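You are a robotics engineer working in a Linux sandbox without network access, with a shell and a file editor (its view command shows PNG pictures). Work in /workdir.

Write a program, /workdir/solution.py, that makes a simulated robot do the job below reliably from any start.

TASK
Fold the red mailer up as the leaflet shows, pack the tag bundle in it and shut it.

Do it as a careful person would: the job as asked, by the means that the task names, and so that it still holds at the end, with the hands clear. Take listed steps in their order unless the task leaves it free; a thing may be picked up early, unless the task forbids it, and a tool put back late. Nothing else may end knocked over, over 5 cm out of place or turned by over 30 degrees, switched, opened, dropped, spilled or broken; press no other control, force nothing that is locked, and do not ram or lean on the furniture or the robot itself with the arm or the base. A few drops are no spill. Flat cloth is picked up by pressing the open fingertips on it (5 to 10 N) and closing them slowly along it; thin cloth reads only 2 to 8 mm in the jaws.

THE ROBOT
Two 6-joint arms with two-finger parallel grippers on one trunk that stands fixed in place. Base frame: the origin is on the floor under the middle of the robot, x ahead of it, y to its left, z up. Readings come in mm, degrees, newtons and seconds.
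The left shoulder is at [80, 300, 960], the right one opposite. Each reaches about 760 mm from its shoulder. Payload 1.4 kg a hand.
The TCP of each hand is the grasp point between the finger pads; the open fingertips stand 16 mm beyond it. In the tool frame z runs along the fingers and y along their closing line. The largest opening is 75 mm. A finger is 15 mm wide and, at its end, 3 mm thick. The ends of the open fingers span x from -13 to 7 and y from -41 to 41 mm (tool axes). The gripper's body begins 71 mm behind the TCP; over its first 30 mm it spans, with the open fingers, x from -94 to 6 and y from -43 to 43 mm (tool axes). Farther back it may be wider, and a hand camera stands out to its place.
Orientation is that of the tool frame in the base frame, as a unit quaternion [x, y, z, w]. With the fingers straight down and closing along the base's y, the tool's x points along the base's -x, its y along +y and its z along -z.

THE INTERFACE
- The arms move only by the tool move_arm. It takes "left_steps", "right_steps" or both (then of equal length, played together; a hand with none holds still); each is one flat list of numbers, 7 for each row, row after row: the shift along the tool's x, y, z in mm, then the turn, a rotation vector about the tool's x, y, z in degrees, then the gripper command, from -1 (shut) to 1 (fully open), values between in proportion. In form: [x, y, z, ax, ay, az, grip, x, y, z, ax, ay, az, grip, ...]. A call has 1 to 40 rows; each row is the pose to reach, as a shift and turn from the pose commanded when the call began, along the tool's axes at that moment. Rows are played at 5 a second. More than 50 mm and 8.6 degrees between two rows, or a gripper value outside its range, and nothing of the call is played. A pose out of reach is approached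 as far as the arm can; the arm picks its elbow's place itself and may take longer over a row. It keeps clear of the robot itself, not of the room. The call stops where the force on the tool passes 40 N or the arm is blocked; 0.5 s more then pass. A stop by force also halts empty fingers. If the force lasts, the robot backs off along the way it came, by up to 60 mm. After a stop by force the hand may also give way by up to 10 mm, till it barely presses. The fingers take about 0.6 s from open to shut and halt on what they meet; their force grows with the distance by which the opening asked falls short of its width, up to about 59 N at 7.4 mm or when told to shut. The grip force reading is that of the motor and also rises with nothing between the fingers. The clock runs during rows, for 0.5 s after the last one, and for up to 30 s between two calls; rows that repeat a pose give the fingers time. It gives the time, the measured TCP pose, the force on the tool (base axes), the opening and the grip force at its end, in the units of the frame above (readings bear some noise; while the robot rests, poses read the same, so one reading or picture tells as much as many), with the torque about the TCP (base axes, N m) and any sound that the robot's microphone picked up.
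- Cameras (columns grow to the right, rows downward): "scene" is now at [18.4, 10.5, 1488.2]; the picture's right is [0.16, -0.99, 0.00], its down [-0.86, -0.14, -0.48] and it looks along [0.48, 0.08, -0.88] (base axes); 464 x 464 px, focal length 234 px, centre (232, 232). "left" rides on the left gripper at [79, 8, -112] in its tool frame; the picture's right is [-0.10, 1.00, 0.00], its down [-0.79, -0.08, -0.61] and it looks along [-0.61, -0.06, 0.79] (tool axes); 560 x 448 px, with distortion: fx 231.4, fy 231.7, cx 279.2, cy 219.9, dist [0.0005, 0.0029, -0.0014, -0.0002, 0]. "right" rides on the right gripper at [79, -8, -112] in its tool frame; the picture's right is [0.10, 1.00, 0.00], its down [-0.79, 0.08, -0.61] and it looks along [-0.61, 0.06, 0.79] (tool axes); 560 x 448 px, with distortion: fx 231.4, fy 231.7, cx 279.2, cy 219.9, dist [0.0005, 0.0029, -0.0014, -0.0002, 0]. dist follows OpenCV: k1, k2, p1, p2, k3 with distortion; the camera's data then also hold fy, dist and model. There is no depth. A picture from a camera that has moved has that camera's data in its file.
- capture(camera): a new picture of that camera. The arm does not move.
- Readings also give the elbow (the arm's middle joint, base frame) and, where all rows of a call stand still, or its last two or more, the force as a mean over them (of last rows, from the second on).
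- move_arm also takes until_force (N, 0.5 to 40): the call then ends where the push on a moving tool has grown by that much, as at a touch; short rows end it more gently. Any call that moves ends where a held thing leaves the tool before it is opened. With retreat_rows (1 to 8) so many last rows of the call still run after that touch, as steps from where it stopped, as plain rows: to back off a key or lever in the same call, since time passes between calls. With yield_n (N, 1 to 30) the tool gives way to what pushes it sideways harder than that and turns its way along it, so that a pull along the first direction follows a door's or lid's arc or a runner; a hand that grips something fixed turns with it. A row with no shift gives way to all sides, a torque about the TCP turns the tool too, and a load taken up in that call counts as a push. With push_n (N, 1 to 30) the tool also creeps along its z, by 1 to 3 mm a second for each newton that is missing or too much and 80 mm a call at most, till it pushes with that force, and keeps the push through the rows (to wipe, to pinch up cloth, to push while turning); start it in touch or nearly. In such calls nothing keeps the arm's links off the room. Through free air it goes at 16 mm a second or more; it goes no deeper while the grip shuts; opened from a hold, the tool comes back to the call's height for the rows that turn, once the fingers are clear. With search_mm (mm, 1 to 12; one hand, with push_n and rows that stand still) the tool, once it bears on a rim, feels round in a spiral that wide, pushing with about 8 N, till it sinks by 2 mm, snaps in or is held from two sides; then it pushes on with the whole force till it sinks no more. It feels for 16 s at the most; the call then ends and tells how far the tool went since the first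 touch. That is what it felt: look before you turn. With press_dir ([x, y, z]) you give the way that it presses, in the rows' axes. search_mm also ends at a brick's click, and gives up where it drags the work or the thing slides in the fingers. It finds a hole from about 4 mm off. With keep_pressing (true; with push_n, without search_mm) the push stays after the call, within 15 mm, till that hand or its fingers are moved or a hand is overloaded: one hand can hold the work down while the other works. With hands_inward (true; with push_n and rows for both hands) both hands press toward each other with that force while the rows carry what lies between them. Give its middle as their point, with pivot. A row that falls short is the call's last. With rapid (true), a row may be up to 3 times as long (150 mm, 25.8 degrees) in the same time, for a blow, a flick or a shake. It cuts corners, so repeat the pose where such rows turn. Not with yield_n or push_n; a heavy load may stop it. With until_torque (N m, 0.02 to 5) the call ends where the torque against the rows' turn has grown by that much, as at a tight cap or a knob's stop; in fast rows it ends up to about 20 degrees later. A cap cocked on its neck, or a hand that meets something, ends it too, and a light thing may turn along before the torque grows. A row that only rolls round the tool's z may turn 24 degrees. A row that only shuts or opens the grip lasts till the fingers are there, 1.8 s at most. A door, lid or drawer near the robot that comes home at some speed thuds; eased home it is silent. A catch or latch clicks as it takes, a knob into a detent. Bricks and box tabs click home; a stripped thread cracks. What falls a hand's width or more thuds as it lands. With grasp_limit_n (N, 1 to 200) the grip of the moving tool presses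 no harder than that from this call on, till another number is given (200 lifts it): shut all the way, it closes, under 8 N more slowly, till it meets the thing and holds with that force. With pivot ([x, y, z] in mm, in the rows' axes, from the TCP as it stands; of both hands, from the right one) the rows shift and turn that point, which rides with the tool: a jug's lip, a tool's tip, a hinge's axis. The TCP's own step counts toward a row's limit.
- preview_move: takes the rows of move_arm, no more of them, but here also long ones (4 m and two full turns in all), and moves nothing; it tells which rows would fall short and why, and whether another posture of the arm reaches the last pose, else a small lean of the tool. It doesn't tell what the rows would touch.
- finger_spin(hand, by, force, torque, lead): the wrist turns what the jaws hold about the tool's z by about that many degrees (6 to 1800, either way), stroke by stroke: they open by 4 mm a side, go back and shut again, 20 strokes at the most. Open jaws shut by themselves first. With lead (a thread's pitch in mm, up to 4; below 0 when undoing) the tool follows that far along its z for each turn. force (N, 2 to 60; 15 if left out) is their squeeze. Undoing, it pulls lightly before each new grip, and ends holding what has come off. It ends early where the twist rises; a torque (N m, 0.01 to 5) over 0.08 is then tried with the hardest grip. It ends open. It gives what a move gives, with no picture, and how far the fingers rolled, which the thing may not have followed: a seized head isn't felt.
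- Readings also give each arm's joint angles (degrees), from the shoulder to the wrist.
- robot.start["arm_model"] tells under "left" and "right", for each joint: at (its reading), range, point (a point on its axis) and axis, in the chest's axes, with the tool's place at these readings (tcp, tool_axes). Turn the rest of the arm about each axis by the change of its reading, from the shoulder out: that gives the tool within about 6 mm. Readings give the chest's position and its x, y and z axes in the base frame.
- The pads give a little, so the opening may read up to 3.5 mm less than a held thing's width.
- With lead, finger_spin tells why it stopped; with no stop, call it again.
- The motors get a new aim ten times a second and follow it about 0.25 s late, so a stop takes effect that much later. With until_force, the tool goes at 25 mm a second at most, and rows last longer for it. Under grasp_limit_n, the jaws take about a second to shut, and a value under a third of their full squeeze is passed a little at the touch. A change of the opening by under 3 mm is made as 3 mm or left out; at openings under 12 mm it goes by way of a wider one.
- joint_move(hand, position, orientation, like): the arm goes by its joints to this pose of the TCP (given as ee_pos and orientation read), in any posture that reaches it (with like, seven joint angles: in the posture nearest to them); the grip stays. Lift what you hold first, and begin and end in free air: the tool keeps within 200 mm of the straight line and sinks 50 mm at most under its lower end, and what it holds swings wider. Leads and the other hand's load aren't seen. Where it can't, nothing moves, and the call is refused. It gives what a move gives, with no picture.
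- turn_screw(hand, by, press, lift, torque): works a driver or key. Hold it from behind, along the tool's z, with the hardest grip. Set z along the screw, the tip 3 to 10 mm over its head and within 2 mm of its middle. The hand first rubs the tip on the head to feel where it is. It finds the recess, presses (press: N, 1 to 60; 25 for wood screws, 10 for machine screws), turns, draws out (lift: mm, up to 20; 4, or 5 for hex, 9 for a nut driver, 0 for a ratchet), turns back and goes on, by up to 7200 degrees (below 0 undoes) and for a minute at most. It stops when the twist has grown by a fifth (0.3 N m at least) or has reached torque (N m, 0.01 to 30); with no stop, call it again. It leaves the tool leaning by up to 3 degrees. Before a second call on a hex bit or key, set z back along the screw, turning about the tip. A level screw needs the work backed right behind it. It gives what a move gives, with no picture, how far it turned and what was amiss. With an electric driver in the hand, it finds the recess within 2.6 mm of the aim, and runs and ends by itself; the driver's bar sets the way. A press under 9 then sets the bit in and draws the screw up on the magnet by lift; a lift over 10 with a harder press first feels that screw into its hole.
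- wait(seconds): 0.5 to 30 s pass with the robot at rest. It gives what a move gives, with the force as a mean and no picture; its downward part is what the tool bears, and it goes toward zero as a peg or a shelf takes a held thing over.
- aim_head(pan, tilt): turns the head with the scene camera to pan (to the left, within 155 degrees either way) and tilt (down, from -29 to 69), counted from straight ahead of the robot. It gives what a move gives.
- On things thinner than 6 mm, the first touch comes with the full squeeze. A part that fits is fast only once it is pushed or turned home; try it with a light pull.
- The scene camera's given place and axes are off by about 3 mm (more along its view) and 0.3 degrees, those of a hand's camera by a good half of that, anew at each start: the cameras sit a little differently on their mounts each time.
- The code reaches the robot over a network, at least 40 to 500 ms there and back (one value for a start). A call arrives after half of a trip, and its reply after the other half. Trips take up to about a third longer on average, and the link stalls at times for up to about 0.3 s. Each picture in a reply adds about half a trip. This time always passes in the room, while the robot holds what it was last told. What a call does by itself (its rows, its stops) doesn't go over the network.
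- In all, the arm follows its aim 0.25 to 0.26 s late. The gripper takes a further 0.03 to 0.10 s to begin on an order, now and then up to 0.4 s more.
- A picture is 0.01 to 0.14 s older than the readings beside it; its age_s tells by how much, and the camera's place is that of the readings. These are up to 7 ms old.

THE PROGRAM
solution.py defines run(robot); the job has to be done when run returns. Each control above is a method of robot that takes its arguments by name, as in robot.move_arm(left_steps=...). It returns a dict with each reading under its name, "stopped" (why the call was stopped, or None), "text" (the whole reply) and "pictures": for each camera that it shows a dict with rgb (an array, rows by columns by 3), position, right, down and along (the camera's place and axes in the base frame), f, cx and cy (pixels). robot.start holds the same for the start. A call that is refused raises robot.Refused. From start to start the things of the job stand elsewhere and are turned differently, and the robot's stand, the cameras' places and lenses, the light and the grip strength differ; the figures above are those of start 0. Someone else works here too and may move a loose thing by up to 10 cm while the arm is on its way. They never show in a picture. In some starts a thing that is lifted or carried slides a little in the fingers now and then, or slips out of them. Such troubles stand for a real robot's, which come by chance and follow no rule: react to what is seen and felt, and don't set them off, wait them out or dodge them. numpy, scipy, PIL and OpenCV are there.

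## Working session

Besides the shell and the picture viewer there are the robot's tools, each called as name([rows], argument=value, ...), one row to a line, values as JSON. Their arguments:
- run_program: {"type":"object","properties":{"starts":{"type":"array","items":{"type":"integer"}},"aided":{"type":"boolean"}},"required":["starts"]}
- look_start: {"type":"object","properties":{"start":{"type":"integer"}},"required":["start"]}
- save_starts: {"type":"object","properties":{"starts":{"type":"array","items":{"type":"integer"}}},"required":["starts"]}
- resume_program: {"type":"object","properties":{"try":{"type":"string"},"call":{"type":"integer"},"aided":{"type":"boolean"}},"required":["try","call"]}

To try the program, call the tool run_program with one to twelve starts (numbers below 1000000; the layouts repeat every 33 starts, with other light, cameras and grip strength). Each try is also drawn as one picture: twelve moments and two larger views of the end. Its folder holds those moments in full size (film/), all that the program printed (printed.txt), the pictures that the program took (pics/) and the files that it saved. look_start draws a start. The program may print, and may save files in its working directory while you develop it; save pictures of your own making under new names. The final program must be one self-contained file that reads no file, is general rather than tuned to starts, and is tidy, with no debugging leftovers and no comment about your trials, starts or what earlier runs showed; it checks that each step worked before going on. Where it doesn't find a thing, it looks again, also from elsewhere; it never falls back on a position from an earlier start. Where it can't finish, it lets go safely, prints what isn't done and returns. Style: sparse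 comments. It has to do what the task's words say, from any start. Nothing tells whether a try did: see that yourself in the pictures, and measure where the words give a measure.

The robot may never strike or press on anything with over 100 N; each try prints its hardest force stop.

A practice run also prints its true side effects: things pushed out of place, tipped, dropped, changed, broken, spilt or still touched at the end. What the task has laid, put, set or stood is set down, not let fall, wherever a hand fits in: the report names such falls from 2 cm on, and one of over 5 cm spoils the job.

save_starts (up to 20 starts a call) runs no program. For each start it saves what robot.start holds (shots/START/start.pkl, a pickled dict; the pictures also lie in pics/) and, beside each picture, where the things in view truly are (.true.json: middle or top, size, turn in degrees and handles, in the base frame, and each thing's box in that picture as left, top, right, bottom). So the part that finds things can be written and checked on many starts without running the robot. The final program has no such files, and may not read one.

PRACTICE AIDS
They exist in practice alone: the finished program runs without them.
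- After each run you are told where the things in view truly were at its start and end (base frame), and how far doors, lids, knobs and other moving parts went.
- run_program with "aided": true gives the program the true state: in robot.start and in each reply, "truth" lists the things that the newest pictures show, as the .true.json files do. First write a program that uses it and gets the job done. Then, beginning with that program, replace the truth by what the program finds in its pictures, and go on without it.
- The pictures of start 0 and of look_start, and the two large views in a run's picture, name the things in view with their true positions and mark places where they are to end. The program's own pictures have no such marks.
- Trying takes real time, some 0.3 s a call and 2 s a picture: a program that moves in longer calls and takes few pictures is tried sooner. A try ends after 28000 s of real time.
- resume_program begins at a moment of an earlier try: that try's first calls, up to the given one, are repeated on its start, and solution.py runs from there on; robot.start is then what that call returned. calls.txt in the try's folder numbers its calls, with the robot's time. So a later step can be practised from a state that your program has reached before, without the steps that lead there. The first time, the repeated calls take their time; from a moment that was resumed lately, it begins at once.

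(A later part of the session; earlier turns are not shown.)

```bash
cd /workdir && cat dev/k_job.py
```

```text
# ---------------------------------------------------------------- the job

LENGTH = {'front': 157, 'back': 157, 'lid': 145, 'tuck': 137, 'outer': 93, 'top': 87, 'ear': 43, 'wing': 83}
LID_PARTS = ('lid', 'tuck', ('wing', -1), ('wing', 1))
WORKER = {-1: 'left', 1: 'right'}


def moment(kind, angle):
    """What it takes to fold a crease so far, in N mm."""
    return 0.028 * LENGTH[kind] * np.clip(0.41 * angle + 8, 0, max(angle, 0))


def pad(R, toward, width):
    """The end of the pad of the finger that lies toward a side."""
    return vec(1, np.sign(R[:, 1] @ toward) * width / 2, 16)


class Job(Hands):
    def pry(self, hand, edge, angles, force):
        """Lifts a flat flap by the friction of a pad on its cut edge."""
        def pushed(angle, along, down=0, out=0):
            aim, inward = edge(angle)
            return aim.shifted(-inward * out, push=inward * along - UP * down)
        self.travel(hand, pushed(0, 0, out=4).shifted(UP * 30))
        self.go(hand, pushed(0, 0, out=4).shifted(UP * 3), speed=80)
        touch = (0, 1, 4), (0, 5, 4), (0, 5, 4), (3, 5, 2), (6, 4), (6, 4), (force(0) + 1, 2.5), (force(0), 1)
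        self.play({hand: [pushed(0, *x) for x in touch] + [pushed(a, force(a)) for a in angles]})
        return pushed(angles[-1], 0), pushed(angles[-1] * 0.8, 0, out=22)

    def lid_grip(self, box, back, bend, depth=62, width=SHUT, push=0 * UP):
        box = box.but({'back': back, 'lid': bend})
        return Aim(box.at(0, LID, CARD / 2, 'lid'), frame(box.way(0, -1, 0, 'lid'), box.way(-1, 0)), width, push, vec(1, 0, 16 + depth))

    def back_wall(self):
        box, hand = self.box, 'left'

        def edge(chord):
            R, r = frame(box.way(0, -sin(4), -cos(4)), box.way(-1, 0)), TIP - WALL - min(chord, 45) ** 2 / 400
            return (Aim(box.at(0, WALL + r * cos(chord), r * sin(chord) + 0.2), R, 70, tip=pad(R, box.way(0, 1), 70)),
                    box.way(0, -cos(chord), -sin(chord)))

        def folded(back, bend, share=1.0):
            force = (moment('back', back) + moment('lid', -bend)) / (LID - WALL)
            return self.lid_grip(box, back, bend, push=share * force * box.way(0, -sin(back), cos(back)))

        self.hold('right', [edge(0)[0], edge(40)[0], folded(90, 0), folded(140, -45)], [box.but({'back': 140, 'lid': -45})],
                  [(0, -18), (15, -18)])
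        # a first lift leaves the edge just off the table, where the pad gets below it
        self.go(hand, *self.pry(hand, edge, np.arange(1, 20, 2), lambda a: 7), speed=60)
        self.peek('first')
        for _ in range(4):
            self.pry(hand, edge, np.r_[1:30:2, 31:65:3], lambda a: np.interp(a, (15, 40, 55), (4, 2, 1)))
            self.peek('64')
            self.go(hand, edge(0)[0].but(p=box.at(0, 84, 98), push=box.way(0, -1.5)), speed=70)
            if self.see().angles['back'] > 20:
                break
        else:
            raise Trouble("the lid doesn't lift")
        self.go(hand, self.lid_grip(box, 38, 48, width=30), *[self.lid_grip(box, 38, 48)] * 4, speed=60, grasp_limit_n=40)
        self.peek('pinched')
        self.go(hand, *[folded(*x) for x in ((55, 32), (72, 16), (90, 0))], speed=60)
        self.peek('straight')
        self.go(hand, *[folded(*x) for x in ((110, -20), (125, -35), (140, -45))], speed=70)
        self.peek('over')
        self.go(hand, folded(120, -30, 0.5), folded(100, -15, 0), folded(82, 0, 0), speed=70)
        self.box = box.but({'back': 82, 'lid': 0, 'tuck': 0})

    def front_work(self, box, s=-1):
        R = frame(box.way(-0.1 * s, 0.17, -1), box.way(s, 0))

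        def wall(angle, share=1.0):
            width = np.interp(angle, (0, 40, 90), (75, 70, 30))
            if angle < 80:
                p, push = box.at(s * 42, -WALL - 45.5 * cos(angle), 0.8 + 45.5 * sin(angle)) + R[:, 2] * 8, box.way(0, 4)
            else:
                p = box.but({'front': angle}).at(s * 42, -WALL - 38, 0, 'front')
                push = moment('front', angle) / 38 * box.way(0, sin(angle), cos(angle))
            return Aim(p, R, width, push * share, pad(R, box.way(0, -1), width))
        return wall

    def to_edge(self, goal):
        """Drags the blank by its lid till the front wall sticks out over the table's edge."""
        box = self.box
        self.go('left', self.lid_grip(box, 82, 0).shifted(UP * 4))
        self.let_go('right')
        self.park('right')
        path = [Mailer(box.place + (goal - box.place) * t, box.angles) for t in np.linspace(0, 1, 21)]
        self.play({'left': [self.lid_grip(b, 82, 0).shifted(UP * 4) for b in path]})
        self.peek('carried')
        self.box = box = path[-1]
        self.hold('right', [self.lid_grip(box, 82, 0)], [box], [(104, 0), (150, 0)], 12)
        self.peek('held')
        self.go('left', self.lid_grip(box, 82, 0, width=OPEN), self.lid_grip(box, 82, 0, width=OPEN).shifted(box.way(-150, 0)), speed=100)
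        self.box = box.but({'back': 72, 'lid': -12})
        self.let_go('right')
        self.park('left')
        self.park('right')

    def front_wall(self):
        box, hand = self.box, 'left'
        wall = self.front_work(box)
        self.hold('right', [wall(a) for a in range(0, 141, 20)], [box.but({'front': a}) for a in (90, 140)], [(40, 22), (25, 22)])
        start = wall(0, 0).shifted(box.way(0, -7))
        self.travel(hand, start.shifted(UP * 40))
        self.go(hand, start, speed=80)
        self.go(hand, wall(0), speed=30)
        self.play({hand: [wall(a) for a in range(0, 141, 5)] + [wall(a, 0) for a in range(135, 80, -10)]})
        self.box = box.but({'front': 80})

    def wall_grip(self, box, u, angle, width=SHUT):
        box = box.but({'front': angle})
        return Aim(box.at(u, -WALL - 22, CARD / 2, 'front'), frame(box.way(0, 1, 0, 'front'), box.way(np.sign(u), 0)), width)

    def to_bench(self, goal):
        """Drags the box by its front wall to where the hands have room."""
        box = self.box
        self.go('left', self.wall_grip(box, -42, 78, 30), *[self.wall_grip(box, -42, 78)] * 3, speed=60, grasp_limit_n=30)
        self.let_go('right')
        self.park('right')
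        steps = int(np.abs(goal - box.place).max() / 12) + 2
        self.play({'left': [self.wall_grip(Mailer(box.place + (goal - box.place) * t), -42, 78) for t in np.linspace(0, 1, steps)]})
        self.box = box = Mailer(goal, {**box.angles, 'front': 72})
        self.go('left', self.wall_grip(box, -42, 72), self.wall_grip(box, -42, 72, 30), self.wall_grip(box, -42, 72, 30), speed=60)
        self.let_go('left')

    def ear_work(self, s, wall):
        box, hand, name, t = self.box, WORKER[s], (wall + ' ear', s), 1 if wall == 'back' else -1

        def ear(angle, share=1.0):
            bent = box.but({name: angle, wall: np.interp(angle, (0, 110, 160), (box.angles[wall], 58, 45))})
            p, turn = bent.at(s * (EAR + 29), t * (WALL + 15), -4, name), np.interp(angle, (0, 90, 160), (-10, 0, 35))
            R = facing(hand, p, box.way(-s * cos(turn) * sin(38), t * sin(turn) * sin(38), -cos(38)), box.way(-s, 0))
            return Aim(p, R, SHUT, share * moment('ear', angle) / 29 * bent.way(0, 0, 1, name), vec(1, 0, 16))
        return ear

    def fold_ear(self, s, wall):
        hand, ear = WORKER[s], self.ear_work(s, wall)
        first = self.box.angles[wall + ' ear', s] - 25
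        self.travel(hand, ear(first, 0).shifted(-40 * ear(first).R[:, 2]))
        self.go(hand, ear(first, 0))
        self.play({hand: [ear(a) for a in np.linspace(first + 10, 160, 19)]})
        self.peek()
        self.play({hand: [ear(a, 0) for a in range(150, 50, -15)]})
        self.let_go(hand, 50)
        self.box = self.box.but({(wall + ' ear', s): 86, wall: 55})

    def side_work(self, s, forward=28):
        box = self.box

        def leaning(lean):
            return box.R @ spin([0, s * lean, 0]) @ spin([forward, 0, 0]) @ frame(-UP, (0, -1, 0))

        def edge(angle):
            R = leaning(4)
            return (Aim(box.at(s * (131 + 47 * cos(angle)), -22, 47 * sin(angle) + 0.2), R, 40, tip=pad(R, box.way(s, 0), 40) + (6, 0, 0)),
                    box.way(-s * cos(angle), 0, -sin(angle)))

        def roll(outer, over, lean=0, width=SHUT, share=1.0, gap=None, reach=23):
            """One finger on the inner wall, which is turned by over against the outer wall."""
            bent = box.but({('outer', s): outer, ('top', s): over / 2, ('inner', s): over / 2})
            p, R = bent.at(s * (INNER + reach), -6, 0, ('inner', s)), leaning(lean)
            arms = [box.local(p) - box.local(bent.at(s * u, 0, 0.8, on)) for u, on in ((SIDE, 'bottom'), (130, ('top', s)))]
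            force = np.linalg.solve([(-a[2], s * a[0]) for a in arms], [moment('outer', outer), moment('top', over / 2)])
            force *= share * min(1, 4.5 / max(np.linalg.norm(force), 1e-6))
            if gap is not None:
                width = SIDE + CARD / 2 + gap - s * box.local(p)[0]
            tip = pad(R, box.way(-s, 0), width + np.interp(outer + over, (170, 200), (5.6, 0))) + (5, 0, 0)
            return Aim(p, R, width, box.way(s * force[0], 0, force[1]), tip)
        return edge, roll

    def lift_side(self, s):
        hand = WORKER[s]
        for _ in range(5):
            self.go(hand, *self.pry(hand, self.side_work(s)[0], np.arange(4, 77, 6), lambda a: 4), speed=60)
            box = self.see()
            if box.at(s * END, 0, 0, ('inner', s))[2] > TABLE + 11:
                break
        else:
            raise Trouble("a side doesn't lift")

    def roll_side(self, s):
        hand, box, roll = WORKER[s], self.box, self.side_work(s)[1]
        under = roll(0, 25, 50, share=0)
        self.travel(hand, under.shifted(box.way(s * 45, 0, 25)))
        self.go(hand, under.shifted(box.way(s * 30, 0)), under, roll(10, 42, 50, share=0.5), roll(35, 50, 45), roll(50, 54, 35),
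                roll(65, 60, 22, 25), roll(80, 66, 10, 45), roll(90, 75, 0, 56, reach=30), speed=45)
        self.go(hand, *[roll(*x, reach=32) for x in ((88, 105, -5, 56), (88, 130, -12, 54), (90, 152, -20, 42))], speed=45)
        show(self, hand); self.peek('', hand)
        self.box = box.but({('outer', s): 90, ('top', s): 75, ('inner', s): 75, ('front ear', s): 90, ('back ear', s): 90})

    def steady(self, s, work, force=17):
        """Lays the slopes of both fingers on a side: on its ears, which stands the walls upright, or on its finished wall."""
        box, hand = self.box, WORKER[s]
        ears = (box.angles['front ear', s] + box.angles['back ear', s]) / 2
        first = min(box.angles['front'], box.angles['back'])

        def skis(R, angle, force=0):
            if box.angles['outer', s] > 80:
                return Aim(box.at(s * 78, -12, 48.6), R, 24, -UP * force, vec(-15, 0, 6))
            p = box.local(box.but({'front': angle, ('front ear', s): ears}).at(s * (EAR + 33), -WALL - 34.5, 0.8, ('front ear', s)))
            return Aim(box.at(p[0], 0, p[2]), R, min(OPEN, -2 * p[1] * (R[:, 1] @ box.way(0, 1)) * s - 6), -UP * force, vec(-21, 0, 0))

        def room(R):
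            return min(self.room(hand, [skis(R, first), skis(R, 90)], work[0]), self.room(WORKER[-s], work, skis(R, 90), alone=False))

        ways = [box.way(-s * cos(turn), sin(turn)) for turn in (0, -10, -20, 10, -30)]
        R = choose((frame(way * sin(tilt) - UP * cos(tilt), way) for tilt in (44, 50) for way in ways), room, 14)
        print('steady', R[:, 2] @ box.R * 10, room(R))
        self.travel(hand, skis(R, first).shifted(UP * 30))
        self.go(hand, skis(R, first).shifted(UP * 3), skis(R, first, 7), skis(R, first, 7), speed=50)
        self.play({hand: [skis(R, a, 11) for a in np.arange(first, 93, 6)] + [skis(R, 92, force)]})
        self.box = box.but({'front': 90, 'back': 90})

    def side_poses(self, s):
        edge, roll = self.side_work(s)
        return [edge(76)[0], roll(90, 75, 0, 56, reach=30), roll(90, 152, -20, 42, reach=32), roll(90, 180, -20, 12, reach=25)]

    def lock_side(self, s):
        hand = WORKER[s]
        R = self.arms[hand].aim.R
        self.heard = ''

        def pinch(u, z, width=None):
            gap = (SIDE + CARD / 2 - u) * cos(20) + (48.6 - z) * sin(20)
            return Aim(self.box.at(s * u, -6, z), R, gap if width is None else width, tip=pad(R, self.box.way(-s, 0), gap) + (5, 0, 0))
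        self.go(hand, pinch(62, 19), pinch(62, 19), speed=40)
        show(self, hand, 'near'); self.peek('', hand)
        self.go(hand, pinch(68, 20.5, SHUT), *[pinch(75.2, 22.5, SHUT)] * 4, grasp_limit_n=30)
        show(self, hand, 'firm'); self.peek('firm', hand, 'f')
        pinch = pinch(75.2, 22.5, SHUT)
        self.go(hand, pinch, pinch, pinch.shifted(-UP * 12), speed=15, grasp_limit_n=5)
        show(self, hand, 'slid'); self.peek('', hand)
        self.go(hand, *[pinch.shifted(-UP * 5, width=34)] * 3, grasp_limit_n=200)
        self.peek('pinched', hand, 'b')
        self.let_go(hand)
        self.box = self.box.but({(name, s): 90 for name in ('outer', 'top', 'inner')})
        return 'click' in self.heard

    def bundle_grips(self):
        """Pairs of grasp and drop-off that the right arm reaches."""
        bundle, box = self.bundle, self.box
        for tilt in (0, 10, 20, 30, 40):
            for turn in (0, 180):
                for flip in (1, -1):
                    R = frame(vec(-sin(tilt), 0, -cos(tilt)), vec(flip, 0, 0))
                    tip, p = lowest_tip(R) * (1, 0, 1), vec(-8 * sin(tilt), 0, 5)
                    yield (Aim(bundle.origin + bundle.R @ spin([0, 0, turn]) @ p, bundle.R @ spin([0, 0, turn]) @ R, OPEN, tip=tip),
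                           Aim(box.at(*p + (0, 2, CARD)), box.R @ R, SHUT, tip=tip))

    def pack(self):
        hand = 'right'
        grasp, put = choose(self.bundle_grips(), lambda g: self.room(hand, [x.shifted(UP * up) for x in g for up in (0, 65)]), 5)
        self.travel(hand, grasp.shifted(UP * 60))
        self.peek('over', hand, 'g')
        self.bundle = Bundle([*self.robot.bundle['centre'][:2], self.robot.bundle['yaw']])
        grasp, put = choose(self.bundle_grips(), lambda g: self.room(hand, [x.shifted(UP * up) for x in g for up in (0, 65)]), 5)
        self.go(hand, grasp.shifted(UP * 40), grasp, speed=80)
        grasp = grasp.but(width=SHUT)
        self.go(hand, *[grasp] * 6, grasp_limit_n=20)
        show(self, hand, 'grasped')
        self.go(hand, grasp.shifted(UP * 15), put.shifted(self.box.way(175, -8, 15)), put.shifted(self.box.way(150, -8, 60)), put.shifted(self.box.way(0, -4, 60)), speed=120)
        show(self, hand, 'carried')
        self.peek('over', hand, 'g')
        self.go(hand, put.shifted(UP * 6), put.but(push=-UP * 3), speed=50)
        self.go(hand, *[put.but(width=62)] * 3, put.shifted(UP * 70, width=62), speed=80)


    def wing_work(self, s):
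        box = self.box.but({'lid': 0})

        def tilted(turn):
            return box.R @ spin([0, 0, -s * turn]) @ frame((-s * sin(50), 0, -cos(50)), (s, 0, 0))

        def grip(angle, width=SHUT):
            p = box.but({('wing', s): angle}).at(s * (WING + 16), LID + 48, CARD / 2, ('wing', s))
            return Aim(p, tilted(angle), width, tip=vec(-5, 0, 16))

        def squeeze(angle, lid=0, behind=0):
            """The front finger on the wing, the other one behind the lid."""
            p, R = box.but({('wing', s): angle, 'lid': lid}).at(s * (WING + 23), LID + 52, 0, ('wing', s)), tilted(0)
            width = box.local(p, 'lid')[2] + behind
            tip = pad(R, box.way(0, -1), width + np.interp(angle, (70, 110), (5.6, 0))) - (6, 0, 0)
            return Aim(p, R, width, box.way(-s * np.interp(angle, (60, 100, 140), (0, 3.5, 0)), 0), tip)
        return grip, squeeze

    def fold_wing(self, s):
        hand, (grip, squeeze), way = WORKER[s], self.wing_work(s), self.box.way
        start = grip(0, 60).shifted(way(0, 8))
        self.travel(hand, start.shifted(way(s * 45, 0, 15)))
        self.go(hand, start, grip(0, 30), *[grip(0)] * 3, speed=80, grasp_limit_n=25)
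        self.peek('gripped', hand, 'w')
        self.play({hand: [grip(a) for a in np.linspace(5, 115, 23)]})
        show(self, hand, 'turned'); self.peek('', hand, 'w')
        self.play({hand: [grip(a) for a in np.linspace(108, 60, 8)] + [grip(60, 16)] * 2})
        self.go(hand, grip(60, 16).shifted(way(s * 22, -38, 10)), speed=80)
        self.peek('released', hand, 'w')
        start = squeeze(55, -10, 36)
        self.go(hand, start.shifted(way(s * 35, -10, 5)), start.shifted(way(s * 12, 0)), speed=120)
        self.go(hand, *[squeeze(*x) for x in ((70, -10, 36), (95, -11, 36), (115, -13, 36), (128, -8, 15), (142, 0, 0), (168, 0, 0), (168, 0, 0))], speed=45)
        self.peek('squeezed', hand)
        loose = squeeze(168).about(POINT).but(width=62).shifted(way(0, -17))
        self.go(hand, loose, loose.shifted(way(s * 50, 0, 20)), speed=60)
        self.box = self.box.but({('wing', s): 88, 'lid': -8})

    def tuck_grip(self, lid, tuck, width=SHUT):
        box = self.box.but({'lid': lid, 'tuck': tuck})
        return Aim(box.at(-25, TUCK + 12, CARD / 2, 'tuck'), frame(box.way(0, -1, 0, 'tuck'), box.way(-1, 0)), width)

    def fold_tuck(self):
        hand, grip, way = 'left', self.tuck_grip, self.box.way
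        start = grip(0, 8, 70).shifted(way(0, 14))
        self.travel(hand, start.shifted(UP * 50))
        self.go(hand, start, grip(4, 8, 30), *[grip(4, 8)] * 3, speed=80, grasp_limit_n=25)
        self.peek('gripped', hand, 't')
        self.play({hand: [grip(4 - 22 * t, 8 + 92 * t) for t in np.linspace(0.05, 1, 20)]})
        show(self, hand, 'turned'); self.peek('', hand, 't')
        self.play({hand: [grip(-18 + 14 * t, 100 - 48 * t) for t in np.linspace(0.15, 1, 7)] + [grip(-4, 52, 24)] * 2})
        self.go(hand, grip(-4, 52, 24).shifted(-grip(-4, 52).R[:, 2] * 50), speed=80)
        self.box = self.box.but({'lid': -8, 'tuck': 50})

    def tip_lid(self):
        """Pushes the lid forward, so that the wings go in and it stays half shut."""
        hand, box = 'left', self.box

        def lid(angle):
            R = frame(box.way(0.2, 0.15, -1), box.way(0, -1))
            return Aim(box.but({'lid': angle}).at(-10, TUCK + 14, 0, 'tuck'), R, push=-UP * 2, tip=vec(7, 0, 16))
        start = lid(box.angles['lid'] - 8)
        self.travel(hand, start.shifted(UP * 40))
        self.go(hand, start, lid(0), lid(14), speed=50)
        self.peek('14')
        self.let_go('right')
        self.park('right')
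        self.play({hand: [lid(a) for a in range(18, 75, 4)]})
        show(self, hand, 'down'); self.peek('', hand, 't')
        self.go(hand, lid(50), lid(25), lid(25).shifted(UP * 40), speed=80)
        self.box = box.but({'lid': 35})

    def lid_pinch(self, lid, tuck, tilt=None, width=None, share=0.0, reach=31):
        """One finger on the tuck, the other over or on the lid."""
        box = self.box.but({'lid': lid, 'tuck': tuck})
        p = box.at(0, TUCK + reach, 0, 'tuck')
        tilt = tuck / 2 + lid - 90 if tilt is None else tilt
        R = box.R @ spin([tilt, 0, 0]) @ frame((-sin(40), 0, -cos(40)), (1, 0, 0))
        width = width or np.linalg.norm(box.at(0, TUCK - reach, 0, 'lid') - p)
        arms = [box.local(p) - box.local(box.at(0, v, 0.8, on)) for v, on in ((LID, 'lid'), (TUCK, 'tuck'))]
        force = share * np.linalg.solve([(-a[2], a[1]) for a in arms], [moment('lid', lid), moment('tuck', tuck)])
        return Aim(p, R, width, box.way(0, *force), pad(R, box.way(0, -1), width) + (6, 0, 0))

    def backstop(self):
        hand, box = 'left', self.box

        def options():
            for tilt in (40, 45, 35):
                R = box.R @ spin([-10, 0, 0]) @ frame((sin(tilt), 0, -cos(tilt)), (-1, 0, 0))
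                aim = Aim(box.at(22, WALL, 0), R, tip=lowest_tip(R))
                rim = np.array([box.at(u, WALL + CARD / 2, 48) for u in range(-70, 71, 2)])
                for _ in range(3):
                    aim = aim.shifted(box.way(0, -1 - hand_gap(aim, rim).min()))
                yield aim
        work = [self.lid_pinch(40, 50, 5, OPEN), self.lid_pinch(60, 75, 8, OPEN), self.lid_pinch(71, 118)]
        aim = choose(options(), lambda a: min(self.room(hand, [a], work[0]), self.room('right', work, a)))
        print('backstop', box.local(aim.p), aim.R[:, 2] @ box.R * 10, self.room(hand, [aim], work[0], card_points(box, [n for n in PANELS if n not in LID_PARTS])), self.gaps, self.room('right', work, aim), self.gaps)
        self.travel(hand, aim.shifted(box.way(-10, 12, 40)))
        self.go(hand, aim.shifted(box.way(0, 8, 4)), aim.shifted(UP * 3), aim.but(push=-UP * 4), aim.but(push=-UP * 15), speed=50)
        show(self, hand, 'backstop')

    def shut_lid(self):
        hand, box, pinch = 'right', self.box, self.lid_pinch
        start = pinch(box.angles['lid'] - 5, box.angles['tuck'], 5, OPEN)
        self.travel(hand, start.shifted(UP * 30))
        self.go(hand, start, speed=80)
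        for step in ((52, 53, 5, OPEN, 0.3), (66, 58, 5, OPEN, 1), (63, 72, 8, OPEN, 1), (59, 88, 12, OPEN, 1), (55, 104, 17, OPEN, 1), (55, 106, None, None, 0.7), (54, 118), (71, 118)):
            self.go(hand, pinch(*step), speed=40, grasp_limit_n=30)
            show(self, hand, step); self.peek('', hand, 'c')
        R = pinch(90, 90, 10).R

        def press(lid, force=0):
            return Aim(box.but({'lid': lid}).at(0, TUCK - 25, 0, 'lid'), R, 48, -UP * force, pad(R, box.way(0, 1), 48) + (6, 0, 0))
        self.go(hand, press(72, 2), speed=40)
        self.peek('open', hand, 'c')
        self.go(hand, press(90, 6), press(92, 12), press(92, 12), speed=30)
        show(self, hand, 'pressed'); self.peek('', hand, 'c')
        self.let_go(hand)
        self.peek('', hand, 'c')
```

```bash
cd /workdir && cat dev/a_kin.py dev/b_model.py dev/c_view.py
```

```text
import cv2
import numpy as np
from scipy.ndimage import map_coordinates
from scipy.optimize import least_squares
from scipy.spatial import ConvexHull
from scipy.spatial.transform import Rotation

HANDS = ('left', 'right')
SIGN = {'left': 1.0, 'right': -1.0}
OTHER = {'left': 'right', 'right': 'left'}
TABLE = 740.0
UP = np.array([0.0, 0.0, 1.0])

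# ---------------------------------------------------------------- arms

LIMITS = np.array([[-148, 173], [-88, 118], [2, 175], [-88, 88], [2, 178], [-118, 118]], float)
ZERO = np.array([0, 0, 13.77, -13.77, 90, 0])
UPPER, FORE, LINK = 264.0, 252.25, 74.0
WRIST = np.array([-44.0, 0.0, -166.3])
STIFF = np.array([340, 430, 300, 18, 18, 16.0])  # N m / rad
FLEX = 0.2  # share of a joint's give that its motor doesn't read
# joint offsets, shoulder shift and tilt, camera shift and turn
CAL_MEAN = np.array([0, 0.25, 0.1, 0, 0, 0, 0, 0, -1.5, 0.1, -0.85, 0, 0, 0, 0, 0, 0])
CAL_SD = np.array([0.5, 0.5, 0.5, 2.5, 2.5, 2.5, 12, 8, 3, 0.3, 0.4, 1.5, 1.5, 2, 0.2, 0.2, 0.2])


def vec(*a):
    return np.array(a, float)


def unit(v):
    v = np.asarray(v, float)
    return v / np.linalg.norm(v)


def cross(a, b):
    return np.array([a[1] * b[2] - a[2] * b[1], a[2] * b[0] - a[0] * b[2], a[0] * b[1] - a[1] * b[0]])


def spin(degrees):
    return cv2.Rodrigues(np.radians(np.asarray(degrees, float)))[0]


def rotvec(R):
    return Rotation.from_matrix(R).as_rotvec(degrees=True)


def frame(z, x):
    z = unit(z)
    x = unit(np.asarray(x, float) - z * np.dot(x, z))
    return np.column_stack([x, cross(z, x), z])


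def wrap(degrees):
    return (degrees + 180) % 360 - 180


def shoulder(hand):
    return vec(60, 300 * SIGN[hand], 960)


def ik(hand, p, R):
    """Joint angles of a TCP pose, and by how many degrees they stay inside their ranges."""
    s = SIGN[hand]
    w = p + R @ WRIST - shoulder(hand)
    a = np.arctan2(w[1], w[0])
    out, side = vec(np.cos(a), np.sin(a), 0), vec(-np.sin(a), np.cos(a), 0)
    z = R[:, 2]
    pitch = np.arctan2(z @ out, z[2]) % (2 * np.pi)
    r, h = np.hypot(w[0], w[1]) - 20 - LINK * np.sin(pitch), w[2] - LINK * np.cos(pitch)
    d = np.hypot(r, h)
    elbow = np.arccos(np.clip((d * d - UPPER ** 2 - FORE ** 2) / (2 * UPPER * FORE), -1, 1))
    lift = np.arctan2(r, h) - np.arctan2(FORE * np.sin(elbow), UPPER + FORE * np.cos(elbow))
    x0 = out * np.cos(pitch) - UP * np.sin(pitch)
    roll = np.arctan2(cross(x0, R[:, 0]) @ z, x0 @ R[:, 0])
    yaw = np.arcsin(np.clip(z @ side, -1, 1))
    q = np.degrees([-s * a, lift, elbow, pitch - lift - elbow, s * yaw, -s * roll]) + ZERO
    return q, min((q - LIMITS[:, 0]).min(), (LIMITS[:, 1] - q).min(), (UPPER + FORE - d) / 2)


def fk(hand, q):
    """TCP pose at the joint angles q, with each joint's axis and a point on it."""
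    s = SIGN[hand]
    q = np.radians(q - ZERO)
    a = -s * q[0]
    out, side = vec(np.cos(a), np.sin(a), 0), vec(-np.sin(a), np.cos(a), 0)
    way = [out * np.sin(t) + UP * np.cos(t) for t in np.cumsum(q[1:4])]
    points = np.cumsum([shoulder(hand), 20 * out, UPPER * way[0], FORE * way[1], LINK * way[2], 0 * UP], axis=0)
    x0 = cross(side, way[2])
    z = way[2] * np.cos(q[4]) + side * np.sin(s * q[4])
    x = x0 * np.cos(q[5]) - s * cross(z, x0) * np.sin(q[5])
    R = np.column_stack([x, cross(z, x), z])
    return points[5] - R @ WRIST, R, np.array([-s * UP, side, side, side, -s * x0, -s * z]), points


def levers(axes, points, at):
    """Joint torques (N m) for each newton at a point."""
    return np.cross(axes, at - points) / 1000


def sag(hand, q):
    p, R, axes, points = fk(hand, q)
    torque = np.zeros(6)
    for centre, mass, n in (((points[1] + points[2]) / 2, 1.4, 2), ((points[2] + points[3]) / 2, 1.0, 3),
                            ((points[3] + points[4]) / 2, 0.45, 4), (points[4] + 20 * R[:, 2], 0.4, 5),
                            (p + R @ vec(-35, 0, -95), 0.6, 6)):
        torque[:n] -= 9.81 * mass * levers(axes[:n], points[:n], centre)[:, 2]
    return FLEX * np.degrees(torque / STIFF)


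def true_pose(hand, cal, q):
    """Where the tool truly is, q being the read angles with their unread give added."""
    p, R = fk(hand, q + cal[:6])[:2]
    B = spin([cal[9], cal[10], 0])
    return shoulder(hand) + cal[6:9] + B @ (p - shoulder(hand)), B @ R


# ---------------------------------------------------------------- the mailer
# Its frame: origin on the table under the middle of the bottom, u along the box, v toward the lid, z up.

CARD = 1.6
SIDE, TOP, INNER, END = 80.8, 127.8, 132.55, 178.0
WALL, RIM, LID, TUCK, TIP = 46.0, 92.7, 93.1, 182.7, 223.9
EAR, WING = 78.4, 72.4


def both_sides(half):
    return half + [(-u, v) for u, v in half[::-1] if u]


def build_panels():
    """name: (parent, point on the crease, its direction, outline when flat)."""
    notch = [(0, -82), (5.5, -83.4), (9.3, -87), (10.8, -RIM)]
    ear = [(EAR, 47.8), (116, 47.8), (120.1, 52), (120.1, 75.3), (95.2, 90.2), (EAR, 91.2)]
    wing = [(WING, 95), (81.4, 96.7), (92.4, 104.8), (102.8, 118.1), (111.2, 132.9), (111.2, 164.2), (WING, 177.8)]
    tuck = [(68.3, TUCK), (68.3, 203.4), (66, 213), (57.6, 221.2), (48.5, TIP)]
    panels = {
        'bottom': (None, None, None, both_sides([(SIDE, -WALL), (SIDE, WALL)])),
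        'front': ('bottom', (0, -WALL), (-1, 0), both_sides(notch + [(EAR, -RIM), (EAR, -WALL)])),
        'back': ('bottom', (0, WALL), (1, 0), both_sides([(EAR, WALL), (EAR, LID)])),
        'lid': ('back', (0, LID), (1, 0), both_sides([(WING, LID), (WING, TUCK)])),
        'tuck': ('lid', (0, TUCK), (1, 0), both_sides(tuck)),
    }
    for s in (-1, 1):
        for name, parent, u, outline in (
                ('outer', 'bottom', SIDE, [(SIDE, -46.4), (TOP, -46.4), (TOP, 46.4), (SIDE, 46.4)]),
                ('top', ('outer', s), TOP, [(TOP, -43.8), (INNER, -43.5), (INNER, 43.5), (TOP, 43.8)]),
                ('inner', ('top', s), INNER, [(INNER, -43.5), (END, -40.7), (END, 40.7), (INNER, 43.5)]),
                ('front ear', 'front', EAR, [(u, -v) for u, v in ear[::-1]]),
                ('back ear', 'back', EAR, ear),
                ('wing', 'lid', WING, wing)):
            panels[name, s] = (parent, (s * u, 0), (0, -s), [(s * u, v) for u, v in outline[::s]])
    return panels


PANELS = build_panels()
CREASES = [name for name in PANELS if name != 'bottom']


class Mailer:
    """Where the mailer stands and how far each crease is folded."""

    def __init__(self, place, angles=None):
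        self.place = np.array(place, float)  # x, y, turn of u
        self.angles = {**dict.fromkeys(CREASES, 0.0), **(angles or {})}
        self.R = spin([0, 0, self.place[2]])
        self.origin = vec(self.place[0], self.place[1], TABLE)
        self.poses = {'bottom': (self.R, self.origin)}

    def but(self, angles):
        return Mailer(self.place, {**self.angles, **angles})

    def pose(self, name):
        if name not in self.poses:
            parent, at, axis, _ = PANELS[name]
            R, t = self.pose(parent)
            Q, at = spin(vec(*axis, 0) * self.angles[name]), vec(*at, CARD / 2)
            self.poses[name] = R @ Q, t + R @ (at - Q @ at)
        return self.poses[name]

    def at(self, u, v, z=0.0, on='bottom'):
        R, t = self.pose(on)
        return t + R @ vec(u, v, z)

    def way(self, u, v, z=0.0, on='bottom'):
        return self.pose(on)[0] @ vec(u, v, z)

    def local(self, p, on='bottom'):
        R, t = self.pose(on)
        return (p - t) @ R

    def corners(self, name):
        R, t = self.pose(name)
        return OUTLINES[name] @ R.T + t


OUTLINES = {name: np.array([(u, v, CARD / 2) for u, v in panel[3]]) for name, panel in PANELS.items()}


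class Bundle:
    SIZE = vec(105, 55, 22)

    def __init__(self, place):
        self.place = np.array(place, float)  # x, y, turn of its long side
        self.R, self.origin = spin([0, 0, self.place[2]]), vec(*self.place[:2], TABLE)

    def points(self):
        grid = np.mgrid[-0.5:0.5:9j, -0.5:0.5:5j, 0:1:3j].reshape(3, -1).T
        return grid * self.SIZE @ self.R.T + self.origin


# ---------------------------------------------------------------- pictures

class View:
    """A picture with the place of its camera."""

    def __init__(self, picture, position=None, axes=None):
        self.picture = picture
        self.rgb = picture['rgb'].astype(np.float32)
        u, _, vt = np.linalg.svd(np.column_stack([picture[k] for k in ('right', 'down', 'along')]))
        self.position = np.array(picture['position'], float) if position is None else position
        self.axes = u @ vt if axes is None else axes
        self.focal = vec(picture['f'], picture.get('fy', picture['f']))
        self.centre = vec(picture['cx'], picture['cy'])
        self.dist = picture.get('dist', np.zeros(5))

    def project(self, points, nudge=None):
        position, axes = self.nudged(nudge)
        c = (points - position) @ axes
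        z = np.where(c[..., 2] > 15, c[..., 2], np.nan)
        x, y = c[..., 0] / z, c[..., 1] / z
        k1, k2, p1, p2, k3 = self.dist
        r2 = np.minimum(x * x + y * y, 4)
        k = 1 + r2 * (k1 + r2 * (k2 + r2 * k3))
        xy = np.stack([x * k + 2 * p1 * x * y + p2 * (r2 + 2 * x * x), y * k + p1 * (r2 + 2 * y * y) + 2 * p2 * x * y], -1)
        return xy * self.focal + self.centre

    def nudged(self, nudge):
        if nudge is None:
            return self.position, self.axes
        return self.position + nudge[:3], spin(nudge[3:]) @ self.axes

    def inside(self, px, margin=4):
        h, w = self.rgb.shape[:2]
        return (px[..., 0] > margin) & (px[..., 0] < w - margin) & (px[..., 1] > margin) & (px[..., 1] < h - margin)


def sample(image, px):
    return map_coordinates(image, [px[..., 1], px[..., 0]], order=1, mode='nearest')


def edge_points(step=3.5):
    """Points along each panel's outline: panel, point, outward normal, and whether another panel joins there."""
    rows = []
    for k, (name, outline) in enumerate(OUTLINES.items()):
        for a, b in zip(outline, np.roll(outline, -1, axis=0)):
            length = np.linalg.norm(b - a)
            n = cross(b - a, UP) / length
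            count = int(length / step)
            for t in (np.arange(count) + 0.5) / max(count, 1):
                p = a + (b - a) * t
                if abs(p[0]) > END - 1 and abs(p[1]) < 12:
                    continue
                near = [max(cv2.pointPolygonTest(o[:, :2].astype(np.float32), tuple((p + n * d)[:2]), False)
                            for other, o in OUTLINES.items() if other != name) >= 0 for d in (0.5, 5)]
                rows.append([k, *p, *n, near[0], near[1]])
    rows = np.array(rows)
    return rows[:, 0].astype(int), rows[:, 1:4], rows[:, 4:7], rows[:, 7] > 0, rows[:, 8] > 0


EDGE_PANEL, EDGE_POINT, EDGE_NORMAL, EDGE_JOINED, EDGE_NEAR = edge_points()


def peak(score):
    """Place of each row's highest score, between samples."""
    i, k = np.arange(len(score)), score.argmax(1).clip(1, score.shape[1] - 2)
    a, b, c = score[i, k - 1], score[i, k], score[i, k + 1]
    return k + np.clip(0.5 * (a - c) / np.minimum(a - 2 * b + c, -1e-3), -1, 1), np.where(np.minimum(a, c) > 0, b, 0)


def outline_edges(view, mailer, nudge, reach):
    """Where the flat blank's outline shows in a picture: points, pixels found and normals there."""
    free = ~EDGE_JOINED & ~EDGE_NEAR
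    P, N = EDGE_POINT[free] @ mailer.R.T + mailer.origin, EDGE_NORMAL[free] @ mailer.R.T
    P[:, 2] += np.where(((view.nudged(nudge)[0] - P) * N).sum(1) > 0, -CARD / 2, CARD / 2)
    px = view.project(P, nudge)
    along = view.project(P + np.cross(UP, N), nudge) - px
    n = np.column_stack([along[:, 1], -along[:, 0]]) / np.linalg.norm(along, axis=1)[:, None]
    n *= np.sign((n * (view.project(P + N, nudge) - px)).sum(1))[:, None]
    ok = view.inside(px) & np.isfinite(n[:, 0])
    P, px, n = P[ok], px[ok], n[ok]
    s = np.arange(-reach - 4, reach + 4.1, 0.5)
    line = px[:, None] + s[:, None] * n[:, None]
    r, g = sample(view.rgb[..., 0], line), sample(cv2.GaussianBlur(view.rgb[..., 1], (0, 0), 0.5), line)
    red = r > 1.8 * g + 4
    k, strength = peak((g[:, 10:-6] - g[:, 6:-10]) * red[:, :-16] * ~red[:, 16:])
    good = strength > 12
    return P[good], (px + (0.5 * k - reach)[:, None] * n)[good], n[good]


def camera_from_blank(view, mailer, reaches=(24, 16, 9, 4, 2)):
    """The camera's true place as the flat blank shows it, or None."""
    nudge = np.zeros(6)
    for reach in reaches:
        P, found, n = outline_edges(view, mailer, nudge, reach)
        if len(P) < 60:
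            return None
        fit = least_squares(lambda x: np.r_[((view.project(P, x) - found) * n).sum(1), x[:3] / 30, x[3:] / 10],
                            nudge, loss='cauchy', f_scale=max(reach / 5, 0.5))
        nudge = fit.x
    spread = np.sqrt(np.diag(np.linalg.inv(fit.jac.T @ fit.jac)))
    if np.median(np.abs(fit.fun)) > 0.3 or spread[:3].max() > 4:
        return None
    return view.nudged(nudge)
```

```bash
cd /workdir && cat dev/d_arm.py dev/e_room.py
```

```text
# ---------------------------------------------------------------- moving

POINT = vec(0, 0, 16)  # the ends of the shut fingers, in the tool frame
SHUT, OPEN = 0.0, 75.0


class Trouble(Exception):
    pass


class Aim:
    """A wanted place p of a point of the tool, with its orientation, opening and the force it is to push with."""

    def __init__(self, p, R, width=SHUT, push=(0, 0, 0), tip=POINT):
        self.p, self.R, self.width = np.array(p, float), R, width
        self.push, self.tip = np.array(push, float), np.array(tip, float)

    def but(self, **changes):
        return Aim(**{**vars(self), **changes})

    def shifted(self, by, **changes):
        return self.but(p=self.p + by, **changes)

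    def about(self, tip):
        return self.but(p=self.p + self.R @ (tip - self.tip), tip=tip)

    def tcp(self):
        return self.p - self.R @ self.tip

    def toward(self, b, t):
        def mix(x, y):
            return x + (y - x) * t
        return Aim(mix(self.p, b.p), self.R @ spin(rotvec(self.R.T @ b.R) * t), mix(self.width, b.width),
                   mix(self.push, b.push), mix(self.tip, b.tip))


class Arm:
    def __init__(self, hand, reading):
        self.hand, self.cal = hand, CAL_MEAN.copy()
        self.read(reading)
        self.sent = self.q.copy()
        self.aim = self.actual()

    def read(self, reading):
        R = Rotation.from_quat(reading[self.hand + '_orientation']).as_matrix()
        self.q = ik(self.hand, np.array(reading[self.hand + '_ee_pos'], float), R)[0]
        self.width = reading[self.hand + '_gripper_width']
        self.force = np.array(reading[self.hand + '_contact_force'], float)

    def bent(self):
        return self.q + sag(self.hand, self.q) + FLEX * (self.q - self.sent)

    def actual(self, tip=POINT):
        return Aim(*true_pose(self.hand, self.cal, self.bent()), self.width, tip=0 * UP).about(tip)

    def joints(self, aim):
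        """The angles to command for an aim, and their margin."""
        B, base = spin([self.cal[9], self.cal[10], 0]), shoulder(self.hand)
        q, margin = ik(self.hand, base + B.T @ (aim.tcp() - base - self.cal[6:9]), B.T @ aim.R)
        p, R, axes, points = fk(self.hand, q)
        give = (1 + FLEX) * np.degrees(levers(axes, points, p + R @ aim.tip) @ aim.push / STIFF)
        return q - self.cal[:6] - sag(self.hand, q) + give, margin

    def aim_at(self, q, width):
        return Aim(*true_pose(self.hand, self.cal, q + sag(self.hand, q)), width, tip=0 * UP).about(POINT)

    def pushing(self, tip=POINT):
        """The force that the tool pushes with, told from the joints' give."""
        p, R, axes, points = fk(self.hand, self.q)
        weight = 1 / vec(1.3, 1.5, 1.5, 0.1, 0.1, 0.1)
        A = levers(axes, points, p + R @ tip) * weight[:, None]
        return np.linalg.lstsq(A, np.radians(self.sent - self.q) * STIFF * weight, rcond=None)[0]


class Motion:
    def __init__(self, robot):
        self.robot = robot
        self.arms = {h: Arm(h, robot.start) for h in HANDS}
        self.heard = ''

    def line(self, hand, aims, speed=120, start=None):
        """Rows along straight lines through the aims."""
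        arm = self.arms[hand]
        rows, a = [], start or arm.aim
        for b in aims:
            a = a.about(b.tip)
            (p0, R0), (p1, R1) = (fk(hand, arm.joints(x)[0])[:2] for x in (a, b))
            far = max(np.linalg.norm(p1 - p0), np.linalg.norm(b.p - a.p))
            n = int(max(far / (speed / 5), np.linalg.norm(rotvec(R0.T @ R1)) / min(7, speed / 10),
                        abs(b.width - a.width) / 25) + 0.99) or 1
            rows += [a.toward(b, (i + 1) / n) for i in range(n)]
            a = b
        return rows

    def swing(self, hand, aim, start=None, pace=1.0):
        """Rows on which the joints turn evenly."""
        arm = self.arms[hand]
        start = start or arm.aim
        q0, q1 = arm.joints(start)[0], arm.joints(aim)[0]
        poses = [fk(hand, q0 + (q1 - q0) * t)[:2] for t in np.linspace(0, 1, 9)]
        steps = [max(np.linalg.norm(b[0] - a[0]) / 42, np.linalg.norm(rotvec(a[1].T @ b[1])) / 7.5)
                 for a, b in zip(poses, poses[1:])]
        n = int(max(8 * max(steps) / pace, abs(aim.width - start.width) / 25)) + 1
        return [arm.aim_at(q0 + (q1 - q0) * t, start.width + (aim.width - start.width) * t)
                for t in np.arange(1, n) / n] + [aim]

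    def play(self, rows, **options):
        """Plays the rows of one hand or both; False where the robot stopped or fell short."""
        for hand, aims in rows.items():
            if min(self.arms[hand].joints(aim)[1] for aim in aims) < 0:
                raise Trouble(f"the {hand} arm doesn't reach")
        for first in range(0, max(map(len, rows.values())), 40):
            last = min(first + 40, max(map(len, rows.values())))
            steps, ends = {}, {}
            for hand, aims in rows.items():
                arm = self.arms[hand]
                p0, R0 = fk(hand, arm.sent)[:2]
                steps[hand + '_steps'] = numbers = []
                for i in range(first, last):
                    aim = aims[min(i, len(aims) - 1)]
                    q = arm.joints(aim)[0]
                    p, R = fk(hand, q)[:2]
                    numbers += map(float, [*(R0.T @ (p - p0)), *rotvec(R0.T @ R), np.clip(aim.width / 37.5 - 1, -1, 1)])
                    ends[hand] = q, aim
            reply = self.robot.move_arm(**steps, **options)
            failed = self.take(reply, ends)
            if failed:
                return False
        return True

    def take(self, reply, ends):
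        self.heard += reply['text']
        failed = bool(reply['stopped']) or 'out of reach' in reply['text']
        for hand, arm in self.arms.items():
            arm.read(reply)
            if hand in ends:
                arm.sent, arm.aim = ends[hand]
                if reply['stopped'] or hand + ' hand out of reach' in reply['text']:
                    arm.sent = arm.q.copy()
                    arm.aim = arm.actual().but(width=arm.aim.width)
        return failed

    def go(self, hand, *aims, speed=120, **options):
        return self.play({hand: self.line(hand, aims, speed)}, **options)

    def look(self, camera):
        picture = self.robot.capture(camera=camera)['pictures'][camera]
        view = View(picture)
        if camera in HANDS:
            arm = self.arms[camera]
            p, R = fk(camera, arm.q)[:2]
            view.mount = arm.bent(), R.T @ (view.position - p), R.T @ view.axes
            view.position, view.axes = camera_pose(camera, arm.cal, view.mount)
        return view


def camera_pose(hand, cal, mount):
    q, offset, axes = mount
    p, R = true_pose(hand, cal, q)
    return p + R @ (offset + cal[11:14]), R @ spin(cal[14:17]) @ axes


def calibrate(hand, sights):
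    """The arm's errors from views of the flat blank: (mount, camera position, camera axes) each."""
    def misfit(cal):
        rows = [(cal - CAL_MEAN) / CAL_SD]
        for mount, position, axes in sights:
            p, R = camera_pose(hand, cal, mount)
            rows += [(p - position) / 0.5, rotvec(R @ axes.T) / 0.1]
        return np.concatenate(rows)
    return least_squares(misfit, CAL_MEAN, loss='soft_l1', f_scale=3).x


# ---------------------------------------------------------------- room for the hands

def block(*corners):
    hull = ConvexHull(np.array(corners, float))
    return np.unique(hull.equations.round(5), axis=0), hull.points


def slab(*levels):
    """A convex piece from its cuts across the tool: (z, x from, x to, y from, y to) each."""
    return block(*[(x, y, z) for z, x0, x1, y0, y1 in levels for x in (x0, x1) for y in (y0, y1)])


FINGER = [slab((16, -5, 7, 0, 2.8), (-13, -33, 7, 0, 9)), slab((-13, -33, 7, 0, 9), (-52, -72, 7, 0, 25), (-68, -80, 7, 0, 25))]
PALM = [slab((-64, -94, 7, -43, 43), (-101, -94, 7, -43, 43)), slab((-101, -78, -10, -34, 34), (-170, -78, -10, -34, 34)),
        slab((-100, -10, 100, -20, 20), (-138, -10, 100, -20, 20))]
# balls round the links: link, place, radius
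BALLS = np.array([(0, 0, 0, -150, 43), (0, 12, 0, -80, 36), (0, 16, 0, -17, 36), (1, -5, 0, -60, 49), (1, -67, 0, 0, 36),
                  (1, 0, 0, -6, 36), (2, -44, 0, -150, 33), (2, -55, 22, -72, 41), (2, -55, -22, -72, 41),
                  (2, -20, 0, -35, 30), (2, 88, 0, -120, 14)], float)


def skin(pieces, step=14):
    """Points along the edges of convex pieces."""
    points = [a + (b - a) * t for _, corners in pieces for i, a in enumerate(corners) for j, b in enumerate(corners[:i])
              if i ^ j in (1, 2) or i - j == 4 for t in np.linspace(0, 1, int(np.linalg.norm(b - a) / step) + 2)]
    return np.unique(np.round(points, 2), axis=0)


FINGER_SKIN, PALM_SKIN = skin(FINGER), skin(PALM, 20)


def hand_points(aim):
    finger = FINGER_SKIN + (0, aim.width / 2, 0)
    return np.vstack([finger, finger * (1, -1, 1), PALM_SKIN]) @ aim.R.T + aim.tcp()


def hand_gap(aim, points):
    """How far each point is from the hand."""
    local = (points - aim.tcp()) @ aim.R
    beside = np.column_stack([local[:, 0], np.abs(local[:, 1]) - aim.width / 2, local[:, 2]])
    return np.min([(p @ planes[:, :3].T + planes[:, 3]).max(1)
                   for p, pieces in ((beside, FINGER), (local, PALM)) for planes, _ in pieces], axis=0)


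def arm_balls(hand, q):
    p, R, axes, points = fk(hand, q)
    links = [(frame(points[k] - points[k - 1], cross(axes[1], points[k] - points[k - 1])), points[k]) for k in (3, 4)]
    links.append((R, p))
    return np.array([links[int(b[0])][0] @ b[1:4] + links[int(b[0])][1] for b in BALLS])


def arms_gap(left, right):
    """The room between the two arms' links, from their balls."""
    gap = np.linalg.norm(left[:, None] - right, axis=2) - BALLS[:, 4:] - BALLS[:, 4]
    gap[7:, 7:] = np.inf
    return gap.min()


def body_gap(points, radius=0):
    """How far points stay from the slab that carries the arms."""
    ahead, above = points[:, 0] - 170, np.abs(points[:, 2] - 830) - 40
    return (np.hypot(np.maximum(ahead, 0), np.maximum(above, 0)) + np.minimum(np.maximum(ahead, above), 0) - radius).min()
```

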